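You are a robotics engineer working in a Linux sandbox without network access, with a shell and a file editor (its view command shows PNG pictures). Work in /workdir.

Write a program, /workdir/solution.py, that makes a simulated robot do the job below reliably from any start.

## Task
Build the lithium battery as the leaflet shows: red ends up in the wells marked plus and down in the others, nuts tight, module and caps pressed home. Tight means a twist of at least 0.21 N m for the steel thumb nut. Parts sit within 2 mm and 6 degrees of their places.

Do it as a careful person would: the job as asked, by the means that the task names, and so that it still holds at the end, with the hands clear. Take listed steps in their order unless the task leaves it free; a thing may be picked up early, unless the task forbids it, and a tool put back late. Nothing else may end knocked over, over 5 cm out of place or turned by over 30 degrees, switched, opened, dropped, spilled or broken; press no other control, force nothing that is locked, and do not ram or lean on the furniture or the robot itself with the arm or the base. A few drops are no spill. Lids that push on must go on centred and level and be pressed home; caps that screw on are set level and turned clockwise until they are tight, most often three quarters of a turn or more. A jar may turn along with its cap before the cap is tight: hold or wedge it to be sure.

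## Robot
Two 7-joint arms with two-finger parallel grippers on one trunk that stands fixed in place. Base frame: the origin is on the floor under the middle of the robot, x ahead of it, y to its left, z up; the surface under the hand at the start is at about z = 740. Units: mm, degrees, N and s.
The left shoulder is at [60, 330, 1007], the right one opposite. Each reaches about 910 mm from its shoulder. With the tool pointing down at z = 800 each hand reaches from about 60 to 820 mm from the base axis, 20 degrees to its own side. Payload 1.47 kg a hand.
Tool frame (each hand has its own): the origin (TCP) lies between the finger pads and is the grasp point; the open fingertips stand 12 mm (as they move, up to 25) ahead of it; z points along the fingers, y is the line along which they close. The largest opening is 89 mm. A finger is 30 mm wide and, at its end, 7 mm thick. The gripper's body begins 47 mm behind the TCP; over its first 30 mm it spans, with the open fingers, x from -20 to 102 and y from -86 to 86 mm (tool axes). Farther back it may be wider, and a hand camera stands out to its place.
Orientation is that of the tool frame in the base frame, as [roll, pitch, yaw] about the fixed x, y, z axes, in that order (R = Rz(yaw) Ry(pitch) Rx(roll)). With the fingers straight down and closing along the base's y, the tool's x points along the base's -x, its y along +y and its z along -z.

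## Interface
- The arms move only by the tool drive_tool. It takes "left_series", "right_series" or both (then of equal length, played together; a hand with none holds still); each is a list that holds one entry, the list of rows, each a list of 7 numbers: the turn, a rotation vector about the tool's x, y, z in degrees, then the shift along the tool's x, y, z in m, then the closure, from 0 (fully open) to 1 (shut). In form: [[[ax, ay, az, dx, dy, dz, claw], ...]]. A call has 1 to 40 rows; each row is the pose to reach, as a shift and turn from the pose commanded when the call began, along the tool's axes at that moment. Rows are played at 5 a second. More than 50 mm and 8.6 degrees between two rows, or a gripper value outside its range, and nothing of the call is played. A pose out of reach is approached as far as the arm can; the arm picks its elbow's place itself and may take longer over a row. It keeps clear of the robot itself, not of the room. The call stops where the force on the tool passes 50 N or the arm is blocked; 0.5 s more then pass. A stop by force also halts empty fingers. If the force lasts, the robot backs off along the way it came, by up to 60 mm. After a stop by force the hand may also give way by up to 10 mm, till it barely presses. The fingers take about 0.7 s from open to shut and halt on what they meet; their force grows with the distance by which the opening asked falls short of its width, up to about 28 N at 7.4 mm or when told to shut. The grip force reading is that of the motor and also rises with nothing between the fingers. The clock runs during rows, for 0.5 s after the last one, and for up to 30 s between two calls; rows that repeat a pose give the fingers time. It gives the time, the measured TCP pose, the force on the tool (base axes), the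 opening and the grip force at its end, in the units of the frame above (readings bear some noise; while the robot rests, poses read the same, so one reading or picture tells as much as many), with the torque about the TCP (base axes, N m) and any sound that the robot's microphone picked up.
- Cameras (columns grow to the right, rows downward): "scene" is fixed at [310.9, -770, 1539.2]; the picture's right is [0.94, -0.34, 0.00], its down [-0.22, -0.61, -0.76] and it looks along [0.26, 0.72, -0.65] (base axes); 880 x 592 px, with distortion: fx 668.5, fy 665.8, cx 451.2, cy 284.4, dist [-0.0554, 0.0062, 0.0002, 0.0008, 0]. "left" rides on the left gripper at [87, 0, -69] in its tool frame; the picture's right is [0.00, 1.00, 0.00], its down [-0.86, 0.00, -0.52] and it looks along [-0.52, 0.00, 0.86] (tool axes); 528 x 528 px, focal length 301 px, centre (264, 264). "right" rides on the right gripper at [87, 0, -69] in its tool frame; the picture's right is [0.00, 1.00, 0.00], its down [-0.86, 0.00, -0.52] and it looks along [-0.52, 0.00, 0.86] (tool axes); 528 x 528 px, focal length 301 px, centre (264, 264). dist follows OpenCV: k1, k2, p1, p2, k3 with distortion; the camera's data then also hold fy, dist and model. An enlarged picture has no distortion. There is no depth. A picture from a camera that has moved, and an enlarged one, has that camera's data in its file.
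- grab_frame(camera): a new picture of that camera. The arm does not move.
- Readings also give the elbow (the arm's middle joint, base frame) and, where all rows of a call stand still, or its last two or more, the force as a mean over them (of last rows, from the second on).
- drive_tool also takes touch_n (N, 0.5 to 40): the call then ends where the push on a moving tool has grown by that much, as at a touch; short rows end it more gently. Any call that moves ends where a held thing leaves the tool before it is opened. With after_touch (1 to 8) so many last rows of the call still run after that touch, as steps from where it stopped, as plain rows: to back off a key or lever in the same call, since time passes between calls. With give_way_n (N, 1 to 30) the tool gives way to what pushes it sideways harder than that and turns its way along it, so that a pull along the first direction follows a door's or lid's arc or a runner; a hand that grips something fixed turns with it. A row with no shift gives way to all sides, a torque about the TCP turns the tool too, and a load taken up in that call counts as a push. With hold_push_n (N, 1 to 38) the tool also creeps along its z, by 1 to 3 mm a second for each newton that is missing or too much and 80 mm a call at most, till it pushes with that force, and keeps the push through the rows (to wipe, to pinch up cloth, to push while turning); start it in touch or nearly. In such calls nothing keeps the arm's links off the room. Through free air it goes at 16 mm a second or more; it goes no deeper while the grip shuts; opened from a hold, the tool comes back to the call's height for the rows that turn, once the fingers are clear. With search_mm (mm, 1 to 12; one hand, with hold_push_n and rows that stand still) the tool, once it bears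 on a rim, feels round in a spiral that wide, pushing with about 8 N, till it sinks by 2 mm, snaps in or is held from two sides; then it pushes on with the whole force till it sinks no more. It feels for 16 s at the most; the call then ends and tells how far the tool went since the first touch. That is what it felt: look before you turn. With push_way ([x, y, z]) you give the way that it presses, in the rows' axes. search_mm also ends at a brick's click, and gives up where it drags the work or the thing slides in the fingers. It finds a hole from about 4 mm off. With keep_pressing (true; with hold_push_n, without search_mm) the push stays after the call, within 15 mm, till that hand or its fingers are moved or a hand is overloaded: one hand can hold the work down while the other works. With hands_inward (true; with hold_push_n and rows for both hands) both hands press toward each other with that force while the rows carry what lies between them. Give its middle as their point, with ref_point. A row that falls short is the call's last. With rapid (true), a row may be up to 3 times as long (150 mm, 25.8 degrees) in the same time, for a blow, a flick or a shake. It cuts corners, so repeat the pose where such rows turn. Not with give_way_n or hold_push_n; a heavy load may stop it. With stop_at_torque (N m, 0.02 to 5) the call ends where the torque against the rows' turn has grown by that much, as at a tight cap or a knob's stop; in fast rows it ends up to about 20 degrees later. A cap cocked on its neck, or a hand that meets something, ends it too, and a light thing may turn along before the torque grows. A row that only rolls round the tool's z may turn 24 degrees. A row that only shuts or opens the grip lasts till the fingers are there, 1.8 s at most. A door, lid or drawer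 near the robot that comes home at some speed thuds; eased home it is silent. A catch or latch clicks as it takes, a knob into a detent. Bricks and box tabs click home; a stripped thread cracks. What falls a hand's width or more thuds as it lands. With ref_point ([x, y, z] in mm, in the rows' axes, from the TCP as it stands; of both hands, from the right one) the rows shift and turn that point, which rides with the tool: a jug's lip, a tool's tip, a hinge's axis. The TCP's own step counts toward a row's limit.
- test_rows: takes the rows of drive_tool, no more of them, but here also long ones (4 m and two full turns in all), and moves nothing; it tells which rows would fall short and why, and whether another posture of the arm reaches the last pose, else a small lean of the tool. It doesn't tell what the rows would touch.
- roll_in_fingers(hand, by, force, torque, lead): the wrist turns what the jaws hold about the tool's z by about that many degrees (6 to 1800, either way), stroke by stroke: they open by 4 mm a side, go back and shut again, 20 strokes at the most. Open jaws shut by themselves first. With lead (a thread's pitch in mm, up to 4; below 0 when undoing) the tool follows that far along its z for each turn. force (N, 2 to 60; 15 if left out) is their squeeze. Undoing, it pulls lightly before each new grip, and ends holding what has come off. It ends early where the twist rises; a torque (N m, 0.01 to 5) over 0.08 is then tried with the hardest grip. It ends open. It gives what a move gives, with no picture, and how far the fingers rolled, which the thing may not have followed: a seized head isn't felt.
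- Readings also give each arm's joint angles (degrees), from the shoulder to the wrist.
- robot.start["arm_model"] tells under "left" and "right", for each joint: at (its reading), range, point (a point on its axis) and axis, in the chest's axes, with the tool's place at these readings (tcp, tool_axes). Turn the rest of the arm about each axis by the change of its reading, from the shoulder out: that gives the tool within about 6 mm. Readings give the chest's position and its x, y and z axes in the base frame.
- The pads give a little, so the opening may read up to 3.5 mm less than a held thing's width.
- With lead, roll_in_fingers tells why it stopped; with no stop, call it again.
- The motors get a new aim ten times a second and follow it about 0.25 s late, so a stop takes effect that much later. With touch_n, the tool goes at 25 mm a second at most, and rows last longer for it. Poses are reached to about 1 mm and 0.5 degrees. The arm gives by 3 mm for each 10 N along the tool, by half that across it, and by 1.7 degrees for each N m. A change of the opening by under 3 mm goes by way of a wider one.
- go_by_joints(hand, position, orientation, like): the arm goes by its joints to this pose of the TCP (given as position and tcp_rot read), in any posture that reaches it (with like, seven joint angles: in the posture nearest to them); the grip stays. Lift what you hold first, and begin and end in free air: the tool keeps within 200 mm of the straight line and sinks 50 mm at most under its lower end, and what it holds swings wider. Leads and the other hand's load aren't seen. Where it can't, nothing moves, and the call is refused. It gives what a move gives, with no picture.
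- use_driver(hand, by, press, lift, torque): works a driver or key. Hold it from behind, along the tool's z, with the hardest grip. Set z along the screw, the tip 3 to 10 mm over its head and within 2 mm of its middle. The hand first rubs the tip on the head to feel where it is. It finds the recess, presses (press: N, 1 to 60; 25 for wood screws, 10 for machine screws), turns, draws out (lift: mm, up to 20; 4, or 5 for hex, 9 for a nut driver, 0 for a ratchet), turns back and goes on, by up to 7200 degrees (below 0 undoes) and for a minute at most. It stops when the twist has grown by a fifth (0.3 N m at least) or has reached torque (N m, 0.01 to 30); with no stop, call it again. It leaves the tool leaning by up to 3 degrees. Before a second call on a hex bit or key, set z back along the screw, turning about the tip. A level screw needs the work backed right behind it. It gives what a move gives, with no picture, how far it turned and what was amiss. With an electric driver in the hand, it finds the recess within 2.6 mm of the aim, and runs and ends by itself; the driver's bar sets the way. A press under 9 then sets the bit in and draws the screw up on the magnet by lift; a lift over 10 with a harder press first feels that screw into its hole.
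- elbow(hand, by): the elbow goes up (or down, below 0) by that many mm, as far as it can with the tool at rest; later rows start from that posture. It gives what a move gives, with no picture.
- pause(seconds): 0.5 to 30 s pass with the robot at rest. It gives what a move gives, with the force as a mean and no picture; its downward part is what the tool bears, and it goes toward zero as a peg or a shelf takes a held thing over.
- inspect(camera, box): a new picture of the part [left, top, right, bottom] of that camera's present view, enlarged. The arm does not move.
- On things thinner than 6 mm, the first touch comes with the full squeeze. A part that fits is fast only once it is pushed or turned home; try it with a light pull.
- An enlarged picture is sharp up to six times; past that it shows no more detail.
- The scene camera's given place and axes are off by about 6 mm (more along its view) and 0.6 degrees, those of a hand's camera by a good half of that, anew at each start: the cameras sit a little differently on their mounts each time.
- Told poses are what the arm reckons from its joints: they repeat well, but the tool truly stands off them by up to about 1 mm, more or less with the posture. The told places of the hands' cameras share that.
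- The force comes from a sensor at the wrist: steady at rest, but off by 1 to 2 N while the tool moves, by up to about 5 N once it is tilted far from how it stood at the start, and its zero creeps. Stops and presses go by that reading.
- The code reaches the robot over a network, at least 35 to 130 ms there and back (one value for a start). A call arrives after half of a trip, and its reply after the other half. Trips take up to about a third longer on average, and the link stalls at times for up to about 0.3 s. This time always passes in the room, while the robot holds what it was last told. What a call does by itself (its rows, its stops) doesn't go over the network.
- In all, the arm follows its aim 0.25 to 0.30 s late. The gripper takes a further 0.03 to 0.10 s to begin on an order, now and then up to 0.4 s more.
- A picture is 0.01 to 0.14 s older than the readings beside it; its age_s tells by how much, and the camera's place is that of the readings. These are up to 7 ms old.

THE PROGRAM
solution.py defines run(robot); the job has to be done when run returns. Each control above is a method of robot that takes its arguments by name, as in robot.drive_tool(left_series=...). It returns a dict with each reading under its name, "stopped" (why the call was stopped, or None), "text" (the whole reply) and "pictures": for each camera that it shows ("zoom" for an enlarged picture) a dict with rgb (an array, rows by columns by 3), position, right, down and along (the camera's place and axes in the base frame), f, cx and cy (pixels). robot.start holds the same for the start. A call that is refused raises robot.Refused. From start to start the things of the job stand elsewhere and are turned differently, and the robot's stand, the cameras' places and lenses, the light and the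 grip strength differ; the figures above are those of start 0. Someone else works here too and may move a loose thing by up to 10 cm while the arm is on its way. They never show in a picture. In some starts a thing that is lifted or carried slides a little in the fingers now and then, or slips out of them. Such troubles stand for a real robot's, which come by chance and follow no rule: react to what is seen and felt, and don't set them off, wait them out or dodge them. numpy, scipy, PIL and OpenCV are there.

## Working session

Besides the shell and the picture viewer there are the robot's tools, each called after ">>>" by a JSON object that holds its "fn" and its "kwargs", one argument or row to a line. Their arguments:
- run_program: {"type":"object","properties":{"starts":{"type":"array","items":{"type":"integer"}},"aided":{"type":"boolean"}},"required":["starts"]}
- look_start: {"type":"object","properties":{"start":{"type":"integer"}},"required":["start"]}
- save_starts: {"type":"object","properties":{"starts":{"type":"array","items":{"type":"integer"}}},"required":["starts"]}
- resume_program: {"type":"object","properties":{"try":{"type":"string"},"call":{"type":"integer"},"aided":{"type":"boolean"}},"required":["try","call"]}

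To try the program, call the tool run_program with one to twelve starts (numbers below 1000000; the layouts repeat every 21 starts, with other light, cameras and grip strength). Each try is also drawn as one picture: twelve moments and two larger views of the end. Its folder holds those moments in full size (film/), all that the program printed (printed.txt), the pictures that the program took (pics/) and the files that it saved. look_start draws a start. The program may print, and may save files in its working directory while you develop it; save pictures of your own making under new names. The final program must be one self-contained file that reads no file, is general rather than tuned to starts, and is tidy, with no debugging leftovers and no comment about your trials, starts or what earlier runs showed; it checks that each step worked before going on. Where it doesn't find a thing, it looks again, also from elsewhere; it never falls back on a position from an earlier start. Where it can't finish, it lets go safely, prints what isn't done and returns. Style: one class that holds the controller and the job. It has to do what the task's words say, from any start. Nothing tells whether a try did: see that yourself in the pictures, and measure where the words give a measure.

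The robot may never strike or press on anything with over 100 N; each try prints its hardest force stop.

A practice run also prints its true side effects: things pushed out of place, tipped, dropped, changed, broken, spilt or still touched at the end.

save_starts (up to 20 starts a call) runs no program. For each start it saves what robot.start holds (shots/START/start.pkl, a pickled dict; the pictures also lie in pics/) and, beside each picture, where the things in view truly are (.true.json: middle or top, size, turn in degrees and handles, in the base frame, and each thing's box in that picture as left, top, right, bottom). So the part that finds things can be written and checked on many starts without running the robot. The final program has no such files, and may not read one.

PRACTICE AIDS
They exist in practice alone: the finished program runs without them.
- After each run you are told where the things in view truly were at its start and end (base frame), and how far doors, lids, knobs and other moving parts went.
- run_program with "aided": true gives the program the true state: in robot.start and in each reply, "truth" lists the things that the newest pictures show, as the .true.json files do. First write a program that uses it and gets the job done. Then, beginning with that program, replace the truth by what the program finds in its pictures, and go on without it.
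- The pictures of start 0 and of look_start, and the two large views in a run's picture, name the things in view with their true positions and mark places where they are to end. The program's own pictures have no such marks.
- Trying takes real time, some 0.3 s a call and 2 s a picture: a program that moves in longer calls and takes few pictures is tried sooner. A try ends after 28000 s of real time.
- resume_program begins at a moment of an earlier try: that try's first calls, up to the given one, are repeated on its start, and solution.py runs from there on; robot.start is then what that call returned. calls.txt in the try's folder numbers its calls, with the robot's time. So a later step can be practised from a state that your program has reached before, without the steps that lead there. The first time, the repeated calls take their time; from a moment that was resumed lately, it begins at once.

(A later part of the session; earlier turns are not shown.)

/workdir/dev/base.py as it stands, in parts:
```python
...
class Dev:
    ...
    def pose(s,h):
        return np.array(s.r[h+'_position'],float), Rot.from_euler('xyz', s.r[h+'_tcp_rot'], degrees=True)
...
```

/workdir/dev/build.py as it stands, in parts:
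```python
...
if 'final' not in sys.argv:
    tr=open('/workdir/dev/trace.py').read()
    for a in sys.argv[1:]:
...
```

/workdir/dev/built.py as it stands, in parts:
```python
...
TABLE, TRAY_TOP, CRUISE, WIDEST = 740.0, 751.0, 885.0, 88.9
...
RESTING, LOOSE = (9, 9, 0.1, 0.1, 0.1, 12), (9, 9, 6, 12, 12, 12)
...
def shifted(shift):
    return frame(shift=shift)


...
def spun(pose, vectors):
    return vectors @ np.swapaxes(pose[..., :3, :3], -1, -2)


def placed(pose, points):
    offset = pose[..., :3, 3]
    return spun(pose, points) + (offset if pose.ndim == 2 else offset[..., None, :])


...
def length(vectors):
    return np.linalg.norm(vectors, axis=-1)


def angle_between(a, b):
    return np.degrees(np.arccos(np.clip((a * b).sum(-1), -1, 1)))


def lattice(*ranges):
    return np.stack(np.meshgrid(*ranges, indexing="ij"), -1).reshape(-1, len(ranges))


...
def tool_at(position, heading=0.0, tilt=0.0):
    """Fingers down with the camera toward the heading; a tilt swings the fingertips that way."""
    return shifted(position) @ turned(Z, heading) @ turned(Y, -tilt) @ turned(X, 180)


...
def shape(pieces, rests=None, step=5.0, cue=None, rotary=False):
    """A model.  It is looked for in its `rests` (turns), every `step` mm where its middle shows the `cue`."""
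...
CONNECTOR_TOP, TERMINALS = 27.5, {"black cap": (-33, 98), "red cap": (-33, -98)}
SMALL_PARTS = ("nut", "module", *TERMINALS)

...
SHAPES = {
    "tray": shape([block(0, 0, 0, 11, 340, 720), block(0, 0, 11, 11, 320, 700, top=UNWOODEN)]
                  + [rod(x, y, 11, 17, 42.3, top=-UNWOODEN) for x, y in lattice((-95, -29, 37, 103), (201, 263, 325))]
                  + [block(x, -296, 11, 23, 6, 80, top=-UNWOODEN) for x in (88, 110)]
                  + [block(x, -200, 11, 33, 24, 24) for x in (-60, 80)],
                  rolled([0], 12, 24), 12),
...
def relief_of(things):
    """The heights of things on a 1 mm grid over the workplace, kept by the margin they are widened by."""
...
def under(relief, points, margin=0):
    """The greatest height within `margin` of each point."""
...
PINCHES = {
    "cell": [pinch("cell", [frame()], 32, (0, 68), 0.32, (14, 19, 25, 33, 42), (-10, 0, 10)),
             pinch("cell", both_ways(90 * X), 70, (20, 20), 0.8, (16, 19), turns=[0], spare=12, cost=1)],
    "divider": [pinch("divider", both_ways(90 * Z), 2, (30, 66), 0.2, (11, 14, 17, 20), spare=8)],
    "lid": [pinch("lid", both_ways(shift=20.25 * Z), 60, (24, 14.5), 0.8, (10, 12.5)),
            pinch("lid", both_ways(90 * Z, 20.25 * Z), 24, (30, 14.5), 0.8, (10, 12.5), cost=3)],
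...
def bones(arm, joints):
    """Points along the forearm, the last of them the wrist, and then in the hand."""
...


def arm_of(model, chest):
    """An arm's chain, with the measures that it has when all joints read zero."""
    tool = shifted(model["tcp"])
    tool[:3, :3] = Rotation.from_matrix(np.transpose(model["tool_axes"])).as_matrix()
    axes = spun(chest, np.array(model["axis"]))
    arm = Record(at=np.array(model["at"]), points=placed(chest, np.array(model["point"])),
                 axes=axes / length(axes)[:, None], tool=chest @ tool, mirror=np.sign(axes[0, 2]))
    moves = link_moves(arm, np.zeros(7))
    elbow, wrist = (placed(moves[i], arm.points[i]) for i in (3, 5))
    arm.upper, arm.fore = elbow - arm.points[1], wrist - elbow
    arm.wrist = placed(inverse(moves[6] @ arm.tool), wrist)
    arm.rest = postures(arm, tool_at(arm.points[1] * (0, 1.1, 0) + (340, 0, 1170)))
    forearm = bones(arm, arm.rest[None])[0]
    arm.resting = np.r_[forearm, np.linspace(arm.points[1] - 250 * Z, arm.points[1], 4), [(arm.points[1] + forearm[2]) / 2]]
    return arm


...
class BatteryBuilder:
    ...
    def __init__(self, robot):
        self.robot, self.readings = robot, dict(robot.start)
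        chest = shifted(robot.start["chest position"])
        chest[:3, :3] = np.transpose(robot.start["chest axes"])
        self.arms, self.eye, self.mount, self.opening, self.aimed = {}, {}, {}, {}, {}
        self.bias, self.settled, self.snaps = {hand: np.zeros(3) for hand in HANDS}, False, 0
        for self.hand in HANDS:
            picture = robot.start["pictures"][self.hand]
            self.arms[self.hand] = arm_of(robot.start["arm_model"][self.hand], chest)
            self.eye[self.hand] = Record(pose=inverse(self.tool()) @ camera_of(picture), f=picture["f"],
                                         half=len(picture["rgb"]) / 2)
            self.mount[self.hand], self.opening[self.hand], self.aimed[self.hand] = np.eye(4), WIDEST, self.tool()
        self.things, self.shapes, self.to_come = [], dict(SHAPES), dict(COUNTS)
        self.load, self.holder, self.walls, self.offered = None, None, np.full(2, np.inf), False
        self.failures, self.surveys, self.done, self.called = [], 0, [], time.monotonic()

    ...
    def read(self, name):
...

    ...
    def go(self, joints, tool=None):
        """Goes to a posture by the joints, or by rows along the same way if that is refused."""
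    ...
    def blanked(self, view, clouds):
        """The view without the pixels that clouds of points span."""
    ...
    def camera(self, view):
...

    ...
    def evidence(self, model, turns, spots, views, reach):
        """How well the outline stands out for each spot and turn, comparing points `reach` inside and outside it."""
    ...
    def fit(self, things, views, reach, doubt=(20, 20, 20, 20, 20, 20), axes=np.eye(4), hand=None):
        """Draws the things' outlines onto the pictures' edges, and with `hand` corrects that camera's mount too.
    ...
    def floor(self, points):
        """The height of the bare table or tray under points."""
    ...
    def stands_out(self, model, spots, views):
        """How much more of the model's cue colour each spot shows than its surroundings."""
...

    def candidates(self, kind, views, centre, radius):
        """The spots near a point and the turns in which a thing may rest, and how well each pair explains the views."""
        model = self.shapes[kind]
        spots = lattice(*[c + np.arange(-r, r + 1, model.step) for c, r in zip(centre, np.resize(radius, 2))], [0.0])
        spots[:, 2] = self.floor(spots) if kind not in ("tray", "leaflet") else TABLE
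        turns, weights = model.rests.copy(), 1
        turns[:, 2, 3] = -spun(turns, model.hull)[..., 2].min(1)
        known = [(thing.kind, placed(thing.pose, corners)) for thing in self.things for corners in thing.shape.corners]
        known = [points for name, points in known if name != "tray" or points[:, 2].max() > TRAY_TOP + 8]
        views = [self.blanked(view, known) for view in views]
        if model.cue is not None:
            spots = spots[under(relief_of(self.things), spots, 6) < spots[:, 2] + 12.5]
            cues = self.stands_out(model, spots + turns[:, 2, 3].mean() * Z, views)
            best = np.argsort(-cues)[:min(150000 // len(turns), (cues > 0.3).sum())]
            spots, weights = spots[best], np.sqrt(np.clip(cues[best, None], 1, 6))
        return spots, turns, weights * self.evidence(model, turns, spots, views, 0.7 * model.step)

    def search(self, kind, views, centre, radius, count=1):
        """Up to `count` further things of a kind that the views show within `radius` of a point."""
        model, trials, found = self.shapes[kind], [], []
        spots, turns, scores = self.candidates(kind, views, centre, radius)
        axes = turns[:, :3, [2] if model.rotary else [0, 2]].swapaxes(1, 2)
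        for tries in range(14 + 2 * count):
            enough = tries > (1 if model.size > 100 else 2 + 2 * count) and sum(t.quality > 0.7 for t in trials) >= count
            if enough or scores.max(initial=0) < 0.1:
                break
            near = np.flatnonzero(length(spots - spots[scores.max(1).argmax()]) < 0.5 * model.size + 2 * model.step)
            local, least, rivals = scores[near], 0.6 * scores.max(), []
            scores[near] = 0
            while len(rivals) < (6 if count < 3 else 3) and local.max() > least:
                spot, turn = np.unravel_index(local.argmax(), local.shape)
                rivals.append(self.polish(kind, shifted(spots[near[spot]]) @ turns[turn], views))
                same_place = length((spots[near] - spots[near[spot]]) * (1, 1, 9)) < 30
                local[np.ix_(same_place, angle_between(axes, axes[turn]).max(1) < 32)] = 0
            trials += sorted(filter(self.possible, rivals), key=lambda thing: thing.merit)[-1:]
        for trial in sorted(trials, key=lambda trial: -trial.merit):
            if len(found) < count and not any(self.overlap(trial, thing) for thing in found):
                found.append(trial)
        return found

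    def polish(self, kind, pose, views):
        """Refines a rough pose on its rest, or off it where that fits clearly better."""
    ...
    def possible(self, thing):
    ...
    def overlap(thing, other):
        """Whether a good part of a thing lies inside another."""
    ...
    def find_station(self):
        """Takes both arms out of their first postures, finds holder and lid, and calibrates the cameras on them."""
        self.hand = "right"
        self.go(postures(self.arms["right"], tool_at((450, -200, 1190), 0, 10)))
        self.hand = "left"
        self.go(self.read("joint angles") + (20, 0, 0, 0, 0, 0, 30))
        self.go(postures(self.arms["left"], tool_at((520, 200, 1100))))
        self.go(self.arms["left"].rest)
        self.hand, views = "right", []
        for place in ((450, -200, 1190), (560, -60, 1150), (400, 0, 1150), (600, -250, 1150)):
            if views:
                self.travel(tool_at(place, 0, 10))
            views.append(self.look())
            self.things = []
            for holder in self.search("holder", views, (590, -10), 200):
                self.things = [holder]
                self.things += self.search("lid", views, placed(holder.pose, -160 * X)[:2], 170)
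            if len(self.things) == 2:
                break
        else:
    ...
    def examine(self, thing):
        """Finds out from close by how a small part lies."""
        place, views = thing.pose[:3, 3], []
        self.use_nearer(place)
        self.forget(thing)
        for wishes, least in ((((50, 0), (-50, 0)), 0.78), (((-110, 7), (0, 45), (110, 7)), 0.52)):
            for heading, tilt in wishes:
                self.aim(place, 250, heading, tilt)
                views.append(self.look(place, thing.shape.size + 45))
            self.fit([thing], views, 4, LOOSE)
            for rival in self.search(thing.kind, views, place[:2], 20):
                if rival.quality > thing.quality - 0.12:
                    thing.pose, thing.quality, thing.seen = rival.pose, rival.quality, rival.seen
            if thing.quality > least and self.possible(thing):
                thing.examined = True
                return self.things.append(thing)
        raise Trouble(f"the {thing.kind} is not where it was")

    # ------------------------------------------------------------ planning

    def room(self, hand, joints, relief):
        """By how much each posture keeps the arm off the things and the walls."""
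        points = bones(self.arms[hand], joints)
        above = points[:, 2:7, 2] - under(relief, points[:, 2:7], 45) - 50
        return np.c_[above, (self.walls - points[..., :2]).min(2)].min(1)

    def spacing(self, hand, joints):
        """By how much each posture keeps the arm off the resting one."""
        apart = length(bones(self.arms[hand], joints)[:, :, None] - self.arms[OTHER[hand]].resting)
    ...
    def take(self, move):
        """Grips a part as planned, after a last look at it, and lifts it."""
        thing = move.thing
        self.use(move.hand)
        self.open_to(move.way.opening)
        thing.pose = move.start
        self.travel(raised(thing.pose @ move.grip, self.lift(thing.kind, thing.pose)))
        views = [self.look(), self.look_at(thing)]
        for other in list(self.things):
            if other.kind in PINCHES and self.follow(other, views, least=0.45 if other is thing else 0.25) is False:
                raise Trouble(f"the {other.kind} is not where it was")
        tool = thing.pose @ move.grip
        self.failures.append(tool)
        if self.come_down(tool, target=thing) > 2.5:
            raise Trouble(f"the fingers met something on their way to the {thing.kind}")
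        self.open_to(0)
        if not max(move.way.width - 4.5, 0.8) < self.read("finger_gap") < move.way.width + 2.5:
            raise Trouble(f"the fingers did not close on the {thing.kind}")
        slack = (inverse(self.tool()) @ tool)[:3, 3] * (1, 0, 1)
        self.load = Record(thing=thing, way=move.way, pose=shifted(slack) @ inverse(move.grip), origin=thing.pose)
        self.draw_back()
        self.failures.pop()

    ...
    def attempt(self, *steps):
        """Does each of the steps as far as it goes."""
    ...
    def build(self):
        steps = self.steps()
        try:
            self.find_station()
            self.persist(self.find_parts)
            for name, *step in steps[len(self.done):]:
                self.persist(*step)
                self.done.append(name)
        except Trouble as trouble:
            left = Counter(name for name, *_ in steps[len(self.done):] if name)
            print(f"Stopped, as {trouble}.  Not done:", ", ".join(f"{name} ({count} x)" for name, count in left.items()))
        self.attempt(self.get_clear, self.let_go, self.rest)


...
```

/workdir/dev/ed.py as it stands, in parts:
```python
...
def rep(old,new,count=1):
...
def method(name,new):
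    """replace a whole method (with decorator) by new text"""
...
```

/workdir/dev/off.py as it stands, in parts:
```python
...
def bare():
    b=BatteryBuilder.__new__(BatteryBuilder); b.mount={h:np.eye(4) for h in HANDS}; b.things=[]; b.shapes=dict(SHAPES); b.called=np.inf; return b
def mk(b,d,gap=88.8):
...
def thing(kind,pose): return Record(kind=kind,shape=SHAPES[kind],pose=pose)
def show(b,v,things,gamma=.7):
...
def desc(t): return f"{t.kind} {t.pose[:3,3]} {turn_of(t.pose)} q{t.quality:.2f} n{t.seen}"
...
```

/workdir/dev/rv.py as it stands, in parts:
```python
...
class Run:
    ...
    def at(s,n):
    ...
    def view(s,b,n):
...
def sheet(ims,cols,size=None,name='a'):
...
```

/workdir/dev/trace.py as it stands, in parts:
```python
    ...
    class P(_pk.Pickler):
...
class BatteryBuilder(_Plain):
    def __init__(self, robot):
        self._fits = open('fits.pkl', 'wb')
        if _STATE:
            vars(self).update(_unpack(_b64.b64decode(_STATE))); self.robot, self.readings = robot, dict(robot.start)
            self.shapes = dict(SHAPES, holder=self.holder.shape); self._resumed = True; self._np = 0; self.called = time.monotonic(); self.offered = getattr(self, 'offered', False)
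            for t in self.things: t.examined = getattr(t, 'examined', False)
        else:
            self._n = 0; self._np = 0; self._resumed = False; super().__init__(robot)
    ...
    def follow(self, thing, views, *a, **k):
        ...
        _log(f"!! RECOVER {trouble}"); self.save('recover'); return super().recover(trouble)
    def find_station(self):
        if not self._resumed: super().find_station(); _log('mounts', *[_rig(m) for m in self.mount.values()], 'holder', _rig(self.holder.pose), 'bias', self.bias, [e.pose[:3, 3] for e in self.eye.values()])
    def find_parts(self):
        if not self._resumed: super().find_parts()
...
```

```bash
cd /workdir/dev; cp -r ../src src_023
cat > e1.py <<'E'
from ed import *
rep('tool_at(arm.points[1] * (0, 1.1, 0) + (340, 0, 1170))','tool_at(arm.points[1] * (0, 1.05, 0) + (500, 0, 1240))')
method('room','''
    def room(self, hand, joints, relief):
        """By how much each posture keeps the arm off the things, the walls and the hooks on the left wall."""
        points = bones(self.arms[hand], joints)
        above = points[:, 2:7, 2] - under(relief, points[:, 2:7], 45) - 50
        ahead, aside = np.moveaxis(self.walls - points[..., :2], -1, 0)
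        return np.c_[above, ahead, aside - np.interp(ahead, (945, 1000), (0, 95))].min(1)
''')
method('candidates','''
    def spots(self, kind, centre, radius, perched):
        """The places near a point where a thing may rest: on the floor or, if `perched`, on the holder or the lid."""
        model = self.shapes[kind]
        spots = lattice(*[c + np.arange(-r, r + 1, model.step) for c, r in zip(centre, np.resize(radius, 2))], [0.0])
        if perched:
            relief = relief_of([thing for thing in self.things if thing.kind in BASES])
            spots = np.unique(np.vstack([spots + np.outer(under(relief, spots, margin), Z) for margin in (0, 12)]), axis=0)
            return spots[spots[:, 2] > TRAY_TOP]
        spots[:, 2] = self.floor(spots) if kind not in ("tray", "leaflet") else TABLE
        return spots if model.cue is None else spots[under(relief_of(self.things), spots, 6) < spots[:, 2] + 12.5]

    def candidates(self, kind, views, centre, radius, perched):
        """Spots and turns in which a thing may rest, how well each pair explains the views, and each spot's promise."""
        model, spots = self.shapes[kind], self.spots(kind, centre, radius, perched)
        turns, cues = model.rests.copy(), np.ones(len(spots))
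        turns[:, 2, 3] = -spun(turns, model.hull)[..., 2].min(1)
        known = [(thing.kind, placed(thing.pose, corners)) for thing in self.things for corners in thing.shape.corners
                 if not (perched and thing.kind in BASES)]
        known = [points for name, points in known if name != "tray" or points[:, 2].max() > TRAY_TOP + 8]
        views = [self.blanked(view, known) for view in views]
        if model.cue is not None and len(spots):
            cues = self.stands_out(model, spots + turns[:, 2, 3].mean() * Z, views)
            best = np.argsort(-cues)[:min(150000 // len(turns), (cues > 0.3).sum())]
            spots, cues = spots[best], cues[best]
        scores = self.evidence(model, turns, spots, views, 0.7 * model.step)
        return spots, turns, scores, scores.max(1) * np.sqrt(np.clip(cues, 1, 6))

    def trials(self, kind, views, count, spots, turns, scores, promise):
        """The best fit in each of the most promising places."""
        model, trials = self.shapes[kind], []
        axes = turns[:, :3, [2] if model.rotary else [0, 2]].swapaxes(1, 2)
        for tries in range(14 + 2 * count):
            enough = tries > (1 if model.size > 100 else 2 + 2 * count) and sum(t.quality > 0.7 for t in trials) >= count
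            if enough or promise.max(initial=0) < 0.1:
                break
            near = np.flatnonzero(length(spots - spots[promise.argmax()]) < 0.5 * model.size + 2 * model.step)
            local, least, rivals = scores[near], 0.6 * scores[near].max(), []
            scores[near], promise[near] = 0, 0
            while len(rivals) < (6 if count < 3 else 3) and local.max() > least:
                spot, turn = np.unravel_index(local.argmax(), local.shape)
                rivals.append(self.polish(kind, shifted(spots[near[spot]]) @ turns[turn], views))
                same_place = length((spots[near] - spots[near[spot]]) * (1, 1, 9)) < 30
                local[np.ix_(same_place, angle_between(axes, axes[turn]).max(1) < 32)] = 0
            trials += sorted(filter(self.possible, rivals), key=lambda thing: thing.merit)[-1:]
        return trials
''')
method('search','''
    def search(self, kind, views, centre, radius, count=1):
        """Up to `count` further things of a kind that the views show within `radius` of a point.

        Once the work has begun, a part may also have fallen onto the holder or the lid.
        """
        found, trials = [], self.trials(kind, views, count, *self.candidates(kind, views, centre, radius, False))
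        if self.surveys > 1 and self.shapes[kind].size < 100:
            trials += self.trials(kind, views, count, *self.candidates(kind, views, centre, radius, True))
        for trial in trials:
            trial.merit *= 0.4 ** sum(length(trial.pose[:3, 3] - place) < 15 for place in self.mistaken)
        for trial in sorted(trials, key=lambda trial: -trial.merit):
            if len(found) < count and not any(self.overlap(trial, thing) for thing in found):
                found.append(trial)
        return found
''')
rep('SMALL_PARTS = ("nut", "module", *TERMINALS)','SMALL_PARTS, BASES = ("nut", "module", *TERMINALS), ("holder", "lid")')
rep('self.failures, self.surveys, self.done, self.called = [], 0, [], time.monotonic()','self.failures, self.mistaken, self.surveys, self.done, self.called = [], [], 0, [], time.monotonic()')
rep('''                return self.things.append(thing)
''','''                return self.things.append(thing)
        self.mistaken.append(place)
''')
rep('''            if other.kind in PINCHES and self.follow(other, views, least=0.45 if other is thing else 0.25) is False:''',
'''            near = other.kind in PINCHES and length((other.pose - thing.pose)[:3, 3]) < 170 + other.shape.size
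            if near and self.follow(other, views, least=0.45 if other is thing else 0.25) is False:''')
rep('''    def find_station(self):
        """Takes both arms out of their first postures, finds holder and lid, and calibrates the cameras on them."""
''','''    def unfold(self):
        """Takes both arms out of their first postures, the left one away from the wall beside it."""
''')
rep('''        self.go(self.arms["left"].rest)
        self.hand, views''','''        self.go(self.arms["left"].rest)

    def find_station(self):
        """Finds the holder and its lid, and calibrates the cameras on them."""
        self.hand, views''')
rep('''        try:
            self.find_station()''','''        self.attempt(self.unfold)
        try:
            self.find_station()''')
E
python3 e1.py
sed -i "s/b.called=np.inf; return b/b.called=np.inf; b.mistaken=getattr(b,'mistaken',[]); b.surveys=getattr(b,'surveys',1); return b/" rv.py off.py
sed -i "s/self.offered = getattr(self, 'offered', False)/self.offered = getattr(self, 'offered', False); self.mistaken = getattr(self, 'mistaken', [])/" trace.py
python3 - <<'E'
s=open('/workdir/dev/trace.py').read()
s=s.replace("    def find_parts(self):","    def unfold(self):\n        if not self._resumed: super().unfold()\n    def find_parts(self):"); open('/workdir/dev/trace.py','w').write(s)
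E
cat > w3.py <<'E'
"""redo all examine searches + the perched survey"""
from rv import *
import re
for name in sys.argv[1:]:
    r=Run(name); L=open(r.dir+'/trace.txt').read().split('\n'); out=[]
    for i,l in enumerate(L):
        m=re.match(r'    search (nut|black cap|red cap|module|cell) v\[(\d+), (\d+)\] ([\d.]+)s:(.*)',l)
        if not m: continue
        kind,ns=m[1],[int(m[2]),int(m[3])]
        b=r.at(ns[0]); vs=[r.view(b,n) for n in ns]
        # place = intersection of the view centres
        A=np.zeros((3,3)); c=np.zeros(3)
        for v in vs:
            C=b.camera(v); d=C[:3,:3]@np.r_[(263.5-v.centre)/v.f,1]; d/=length(d); P=np.eye(3)-np.outer(d,d); A+=P; c+=P@C[:3,3]
        place=np.linalg.solve(A,c); b.things=[t for t in b.things if not(t.kind==kind and length(t.pose[:3,3]-place)<40)]
        t0=time.time(); F=b.search(kind,vs,place[:2],20); old=re.findall(r'q([\d.]+)',m[5])
        out.append(f"{kind[:3]}{ns[0]} {old[0] if old else '-'}>"+(f"{F[0].quality:.2f} t{angle_between(F[0].pose[:3,2],Z):.0f}" if F else '-'))
    print(name,' | '.join(out),flush=True)
E
(python3 w3.py 023_5 023_6 023_0 023_3 023_11 023_12 > /tmp/a.txt &  python3 w3.py 023_18 023_14 023_2 023_13 023_17 > /tmp/b.txt; wait; cat /tmp/a.txt /tmp/b.txt)
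```

```text
023_5 nut79 1.00>0.98 t0 | nut85 0.60>0.87 t90 | nut132 0.49>0.92 t90 | nut179 0.46>0.92 t90 | nut226 0.91>0.91 t90 | nut271 0.96>0.95 t0 | mod298 1.00>0.97 t36 | mod322 0.96>0.94 t36 | bla354 1.00>1.00 t0 | red387 1.00>1.00 t0
023_6 nut78 0.92>0.93 t0 | nut84 0.50>0.87 t90 | nut131 0.53>0.89 t88 | nut178 0.45>0.86 t90 | nut226 0.55>0.87 t90 | nut272 0.50>0.86 t90
023_0 nut79 0.96>0.95 t0 | nut85 0.88>0.84 t180 | nut133 0.51>0.81 t90 | nut156 0.99>0.95 t0 | mod183 0.96>0.94 t36 | bla218 1.00>1.00 t0 | red251 0.96>0.95 t180 | red277 0.94>0.94 t92 | red300 1.00>1.00 t0
023_3 nut75 0.95>0.96 t1 | nut81 0.87>0.86 t180 | nut128 0.97>0.97 t1 | nut175 0.93>0.93 t180 | nut203 0.54>0.94 t90 | nut230 ->0.90 t90 | nut254 0.95>0.93 t0 | mod281 0.81>0.73 t90 | mod307 0.73>0.69 t90 | mod339 0.92>0.91 t36 | bla371 1.00>1.00 t0 | red404 1.00>1.00 t0
023_11 nut76 0.97>0.94 t0 | nut82 0.90>0.88 t0 | mod131 0.94>0.89 t36 | bla164 0.78>0.95 t0 | red197 0.93>0.99 t89 | red223 0.87>0.83 t90 | red246 1.00>1.00 t0
023_12 nut78 0.92>0.91 t0 | nut84 0.89>0.89 t0 | mod133 1.00>0.98 t0 | bla166 0.89>0.91 t90 | bla190 1.00>1.00 t0 | red222 1.00>1.00 t0
023_18 nut78 0.94>0.94 t0 | nut84 0.46>0.78 t90 | nut131 0.47>0.82 t90 | nut178 0.56>0.83 t90 | nut226 0.49>0.89 t90 | nut272 0.50>0.86 t90
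023_14 nut78 0.54>0.92 t70 | nut93 0.92>0.57 t65 | nut119 ->- | nut151 1.00>0.98 t0 | nut200 ->0.79 t65 | nut247 ->- | nut292 0.49>0.85 t65 | nut324 0.98>0.97 t0 | mod351 1.00>1.00 t31 | bla384 1.00>1.00 t0 | red417 1.00>1.00 t0
023_2 nut78 0.97>0.92 t0 | nut84 0.79>0.77 t65 | nut129 0.94>0.92 t0 | mod156 0.91>0.80 t0 | bla189 0.73>1.00 t0 | bla248 0.50>- | bla292 ->- | bla336 ->- | bla380 ->-
023_13 nut75 0.98>0.98 t0 | nut81 0.99>0.98 t0 | nut109 0.96>0.98 t0 | mod159 0.91>0.87 t36 | mod183 0.98>0.95 t36 | bla215 1.00>1.00 t0 | red248 0.86>0.98 t94 | red272 1.00>1.00 t0
023_17 nut78 0.82>0.82 t0 | nut84 0.93>0.94 t0 | nut130 0.90>0.91 t0 | nut156 0.96>0.96 t0 | nut201 0.91>0.93 t0 | mod228 0.92>0.85 t180 | mod256 0.65>0.60 t90 | mod288 0.98>0.96 t36 | bla320 1.00>1.00 t0 | red353 1.00>1.00 t0
```

```bash
cd /workdir/dev; cat > w4.py <<'E'
from rv import *
ims=[]
for name,kind,ns,true in [('023_14','nut',[93,96],(393.4,-417.2,753.5)),('023_14','nut',[119,122],(583,-492.5,753.5)),('023_14','nut',[247,250],(310.8,-427.2,752.5)),('023_17','module',[256,259],(466.5,-431.6,754.8))]:
    r=Run(name); b=r.at(ns[0]); vs=[r.view(b,n) for n in ns]; place=np.array(true)
    b.things=[t for t in b.things if not(t.kind==kind and length(t.pose[:3,3]-place)<60)]
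    T=[]
    for turn in SHAPES[kind].rests:
      if kind=='nut' or abs(turn[2,2])<.1:
        t=thing(kind,shifted(true)@turn); b.fit([t],vs,3,RESTING); T.append(t)
    best=max(T,key=lambda t:t.quality)
    print(name,desc(best),best.pose[:3,2], 'possible',b.possible(best))
    spots,turns,sc,pr=b.candidates(kind,vs,place[:2],20,False)
    d=length(spots[:,:2]-best.pose[:2,3]); a=angle_between(turns[:,:3,2],best.pose[:3,2])
    m=(d[:,None]<3.5)&(a[None]<20)
    print(' spots',len(spots),'max',sc.max().round(2),'true',sc[m].max(initial=0).round(2),'rank',(sc>sc[m].max(initial=0)).sum(), 'near',d.min().round(1))
    ims+=[show(b,v,[best]) for v in vs]
sheet(ims,4,380)
E
python3 w4.py
```

```text
023_14 nut [ 393.46 -417.15  753.51] [ 68.65  69.68 -68.65] q0.91 n133 [ 0.01 -1.    0.  ] possible True
 spots 121 max 0.44 true 0.42 rank 4 near 0.1
023_14 nut [ 582.66 -492.61  753.5 ] [ 102.14   40.25 -102.14] q0.80 n135 [-0.73 -0.68 -0.  ] possible True
 spots 112 max 0.39 true 0.39 rank 0 near 0.4
023_14 nut [ 310.8 -427.2  752.5] [0. 0. 0.] q0.00 n0 [0. 0. 1.] possible FalseTraceback (most recent call last):
  File "/workdir/dev/w4.py", line 15, in <module>
    print(' spots',len(spots),'max',sc.max().round(2),'true',sc[m].max(initial=0).round(2),'rank',(sc>sc[m].max(initial=0)).sum(), 'near',d.min().round(1))
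                                    ~~~~~~^^
    return umr_maximum(a, axis, None, out, keepdims, initial, where)
ValueError: zero-size array to reduction operation maximum which has no identity
```

View /workdir/view/a.png

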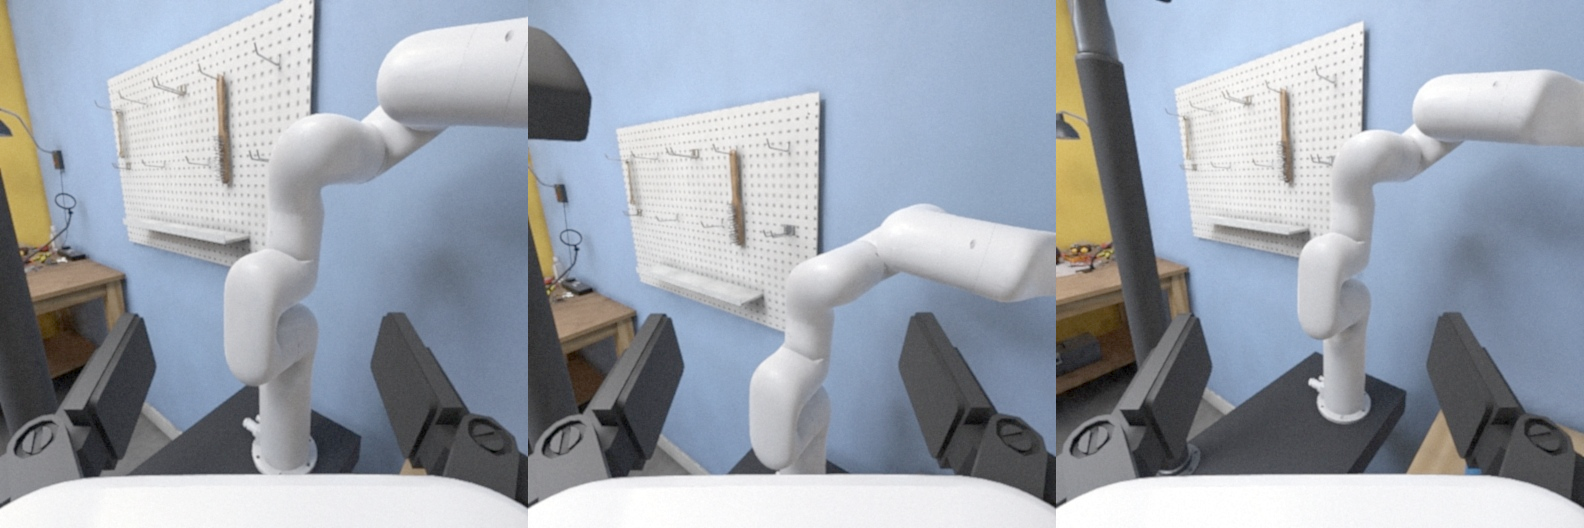

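```bash
cd /workdir/dev; cat > w4.py <<'E'
from rv import *
ims=[]
for name,kind,ns,true in [('023_14','nut',[93,96],(393.4,-417.2,753.5)),('023_14','nut',[119,122],(583,-492.5,753.5)),('023_17','module',[256,259],(466.5,-431.6,754.8))]:
    r=Run(name); b=r.at(ns[0]); vs=[r.view(b,n) for n in ns]; place=np.array(true)
    A=np.zeros((3,3)); c=np.zeros(3)
    for v in vs:
        C=b.camera(v); d=C[:3,:3]@np.r_[(263.5-v.centre)/v.f,1]; d/=length(d); P=np.eye(3)-np.outer(d,d); A+=P; c+=P@C[:3,3]
    place=np.linalg.solve(A,c); print(name,place)
    b.things=[t for t in b.things if not(t.kind==kind and length(t.pose[:3,3]-place)<60)]
    pol=b.polish
    def polish(k,p,v):
        t=pol(k,p,v); print('   ',p[:3,3].round(),p[:3,2].round(1),'->',t.pose[:3,3].round(1),t.pose[:3,2].round(2),f'q{t.quality:.2f}',b.possible(t)); return t
    b.polish=polish if kind=='nut' else pol
    F=b.search(kind,vs,place[:2],20)
    ims+=[show(b,v,F) for v in vs]
sheet(ims,3,420)
E
python3 w4.py | head -70
```

```text
023_14 [ 400.87 -413.34  750.24]
    [ 405. -413.  751.] [ 0.  0. -1.] -> [ 403.4 -412.8  751. ] [ 0.  0. -1.] q0.51 True
    [ 409. -413.  753.] [-0.8  0.5  0.4] -> [ 408.5 -412.1  752.6] [-0.86  0.27  0.42] q0.50 True
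    [ 401. -417.  753.] [-1. -0.  0.] -> [ 402.9 -416.3  753.5] [-0.98 -0.21  0.  ] q0.49 True
    [ 397. -417.  753.] [-0.5 -0.8  0.4] -> [ 395.6 -417.2  752.6] [-0.32 -0.85  0.42] q0.47 True
    [ 397. -409.  753.] [0.9 0.  0.4] -> [ 398.  -408.7  752.6] [0.9  0.07 0.42] q0.43 False
    [ 401. -413.  753.] [0.9 0.5 0. ] -> [ 400.8 -415.5  753.5] [0.83 0.56 0.  ] q0.49 True
    [ 393. -417.  753.] [ 0.  -0.9  0.4] -> [ 394.2 -416.   752.6] [ 0.02 -0.91  0.42] q0.44 False
    [ 393. -417.  751.] [ 0.  0. -1.] -> [ 390.6 -419.3  751. ] [-0.  0. -1.] q0.50 True
    [ 393. -417.  753.] [-0.9 -0.5  0. ] -> [ 390.2 -415.7  753.5] [-0.92 -0.4   0.  ] q0.46 True
    [ 397. -421.  753.] [-0.8  0.5  0.4] -> [ 395.1 -420.3  752.6] [-0.82  0.38  0.42] q0.57 True
    [ 389. -413.  753.] [ 0.5 -0.9  0. ] -> [ 390.2 -416.4  753.5] [ 0.59 -0.81  0.  ] q0.46 True
    [ 393. -417.  753.] [0. 1. 0.] -> [ 391.8 -415.8  753.5] [ 0.17  0.98 -0.  ] q0.38 False
    [ 401. -397.  764.] [0. 1. 0.] -> [ 403.3 -400.3  764.5] [-0.29  0.96 -0.  ] q0.29 False
    [ 405. -397.  764.] [ 0.8 -0.5  0.4] -> [ 406.  -397.2  763.6] [ 0.71 -0.57  0.42] q0.28 False
    [ 417. -397.  764.] [-0.5  0.8  0.4] -> [ 418.8 -398.8  763.6] [-0.52  0.74  0.42] q0.38 False
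    [ 397. -397.  764.] [-0.5 -0.9  0. ] -> [ 395.  -399.6  764.5] [-0.63 -0.78 -0.  ] q0.29 False
    [ 413. -397.  762.] [0. 0. 1.] -> [ 415.2 -399.2  762. ] [0. 0. 1.] q0.34 False
    [ 397. -397.  764.] [ 0.5 -0.9  0. ] -> [ 399.6 -399.5  764.5] [ 0.64 -0.77 -0.  ] q0.26 False
    [ 405. -429.  753.] [-0.5 -0.8  0.4] -> [ 402.6 -427.3  752.6] [-0.5  -0.75  0.42] q0.35 False
    [ 405. -429.  753.] [-0.8  0.5  0.4] -> [ 401.9 -428.   752.6] [-0.86  0.28  0.42] q0.35 False
    [ 405. -429.  753.] [0.  0.9 0.4] -> [ 402.7 -427.3  752.6] [0.23 0.88 0.42] q0.39 False
    [ 405. -429.  753.] [-1. -0.  0.] -> [ 402.7 -427.4  753.5] [-0.98  0.2   0.  ] q0.30 False
    [ 405. -429.  753.] [0.8 0.5 0.4] -> [ 402.8 -427.2  752.6] [0.85 0.31 0.42] q0.33 False
    [ 405. -429.  751.] [ 0.  0. -1.] -> [ 403.3 -426.8  751. ] [ 0. -0. -1.] q0.31 False
    [ 385. -401.  753.] [ 0.9 -0.5  0. ] -> [ 387.3 -404.2  753.5] [ 0.86 -0.52 -0.  ] q0.35 False
    [ 385. -401.  753.] [0. 1. 0.] -> [ 383.3 -399.   753.5] [-0.02  1.   -0.  ] q0.22 False
    [ 385. -401.  753.] [-0.5 -0.8  0.4] -> [ 387.7 -401.1  752.6] [-0.66 -0.63  0.42] q0.34 False
    [ 385. -401.  751.] [ 0.  0. -1.] -> [ 383.6 -402.5  751. ] [-0.  0. -1.] q0.29 False
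    [ 385. -401.  753.] [-0.9 -0.5  0. ] -> [ 386.4 -402.   753.5] [-0.93 -0.36  0.  ] q0.24 False
    [ 381. -405.  753.] [0.5 0.8 0.4] -> [ 383.1 -407.   752.6] [0.34 0.84 0.42] q0.31 False
    [ 421. -421.  753.] [-0.8  0.5  0.4] -> [ 420.9 -418.4  752.6] [-0.87  0.26  0.42] q0.29 False
    [ 421. -421.  753.] [0.  0.9 0.4] -> [ 423.9 -419.9  752.6] [0.2  0.88 0.42] q0.28 False
    [ 421. -421.  753.] [ 0. -1.  0.] -> [ 422.3 -418.3  753.5] [-0.05 -1.    0.  ] q0.23 False
    [ 421. -421.  753.] [-0.8 -0.5  0.4] -> [ 424.  -417.2  752.6] [-0.71 -0.57  0.42] q0.26 False
    [ 421. -421.  753.] [0.9 0.  0.4] -> [ 421.3 -418.6  752.6] [0.9  0.05 0.42] q0.29 False
    [ 421. -421.  753.] [-0.5  0.9  0. ] -> [ 421.6 -418.9  753.5] [-0.2   0.98  0.  ] q0.25 False
    [ 381. -429.  753.] [-1. -0.  0.] -> [ 381.6 -430.   753.5] [-1.   -0.01  0.  ] q0.26 False
    [ 385. -433.  753.] [ 0. -1.  0.] -> [ 387.6 -431.2  753.5] [ 0.07 -1.   -0.  ] q0.31 False
    [ 381. -429.  753.] [0.9 0.5 0. ] -> [ 382.2 -426.9  753.5] [0.96 0.27 0.  ] q0.25 False
    [ 381. -433.  753.] [-0.5 -0.8  0.4] -> [ 382.6 -430.3  752.6] [-0.43 -0.8   0.42] q0.26 False
    [ 385. -433.  753.] [-0.5  0.8  0.4] -> [ 385.4 -431.4  752.6] [-0.66  0.62  0.42] q0.21 False
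    [ 381. -429.  753.] [0.9 0.  0.4] -> [ 381.7 -430.   752.6] [0.86 0.3  0.42] q0.27 False
023_14 [ 579.56 -489.66  753.59]
    [ 592. -498.  753.] [0. 1. 0.] -> [ 592.4 -498.   753.5] [-0.15  0.99 -0.  ] q0.36 False
    [ 588. -494.  751.] [ 0.  0. -1.] -> [ 589.6 -492.3  751. ] [-0. -0. -1.] q0.38 False
    [ 584. -494.  753.] [ 0.8 -0.5  0.4] -> [ 583.6 -495.9  752.6] [ 0.88 -0.21  0.42] q0.44 False
    [ 588. -494.  753.] [-1. -0.  0.] -> [ 584.9 -495.8  753.5] [-1.   -0.02  0.  ] q0.44 False
    [ 588. -494.  753.] [-0.5  0.8  0.4] -> [ 586.4 -492.9  752.6] [-0.63  0.65  0.42] q0.41 False
    [ 588. -494.  753.] [0.9 0.5 0. ] -> [ 585.  -492.4  753.5] [ 0.81  0.58 -0.  ] q0.37 False
    [ 580. -486.  753.] [ 0.  -0.9  0.4] -> [ 581.  -489.1  752.6] [-0.19 -0.89  0.42] q0.42 False
    [ 580. -486.  753.] [-0.5  0.9  0. ] -> [ 578.7 -488.2  753.5] [-0.54  0.84 -0.  ] q0.40 False
    [ 580. -486.  751.] [ 0.  0. -1.] -> [ 581.9 -484.6  751. ] [ 0. -0. -1.] q0.30 False
    [ 580. -486.  751.] [0. 0. 1.] -> [ 579.5 -487.7  751. ] [-0. -0.  1.] q0.38 False
    [ 580. -486.  753.] [-0.9 -0.   0.4] -> [ 582.3 -485.9  752.6] [-0.87  0.27  0.42] q0.41 False
    [ 580. -486.  753.] [0.9 0.5 0. ] -> [ 579.2 -486.3  753.5] [ 0.76  0.65 -0.  ] q0.35 False
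    [ 572. -502.  753.] [0.8 0.5 0.4] -> [ 574.3 -500.2  752.6] [0.8  0.43 0.42] q0.43 False
    [ 572. -502.  753.] [-0.9 -0.5  0. ] -> [ 573.3 -501.1  753.5] [-0.86 -0.51  0.  ] q0.34 False
    [ 576. -506.  753.] [ 0. -1.  0.] -> [ 577.5 -506.7  753.5] [-0.07 -1.    0.  ] q0.28 False
    [ 568. -502.  753.] [-0.5 -0.8  0.4] -> [ 567.4 -501.2  752.6] [-0.5  -0.76  0.42] q0.28 False
    [ 576. -506.  753.] [0. 1. 0.] -> [ 577.8 -503.3  753.5] [0.12 0.99 0.  ] q0.29 False
    [ 572. -502.  751.] [ 0.  0. -1.] -> [ 574.7 -499.5  751. ] [-0. -0. -1.] q0.39 False
    [ 600. -482.  753.] [-0.5 -0.9  0. ] -> [ 596.6 -484.2  753.5] [-0.45 -0.89  0.  ] q0.22 False
    [ 600. -482.  753.] [-0.8  0.5  0.4] -> [ 597.3 -483.8  752.6] [-0.74  0.52  0.42] q0.19 False
    [ 600. -482.  753.] [ 0.9 -0.5  0. ] -> [ 596.1 -484.3  753.5] [ 0.77 -0.64  0.  ] q0.17 False
    [ 600. -482.  753.] [-0.8 -0.5  0.4] -> [ 599.8 -484.6  752.6] [-0.63 -0.65  0.42] q0.15 False
    [ 600. -482.  751.] [ 0.  0. -1.] -> [ 596.9 -484.4  751. ] [-0. -0. -1.] q0.16 False
    [ 600. -482.  753.] [0.  0.9 0.4] -> [ 600.9 -482.6  752.6] [0.3  0.86 0.42] q0.14 False
    [ 588. -470.  753.] [ 0.5 -0.9  0. ] -> [ 585.9 -472.3  753.5] [ 0.57 -0.82 -0.  ] q0.17 False
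    [ 588. -470.  753.] [ 0.  -0.9  0.4] -> [ 586.7 -472.7  752.6] [ 0.23 -0.88  0.42] q0.16 False
```

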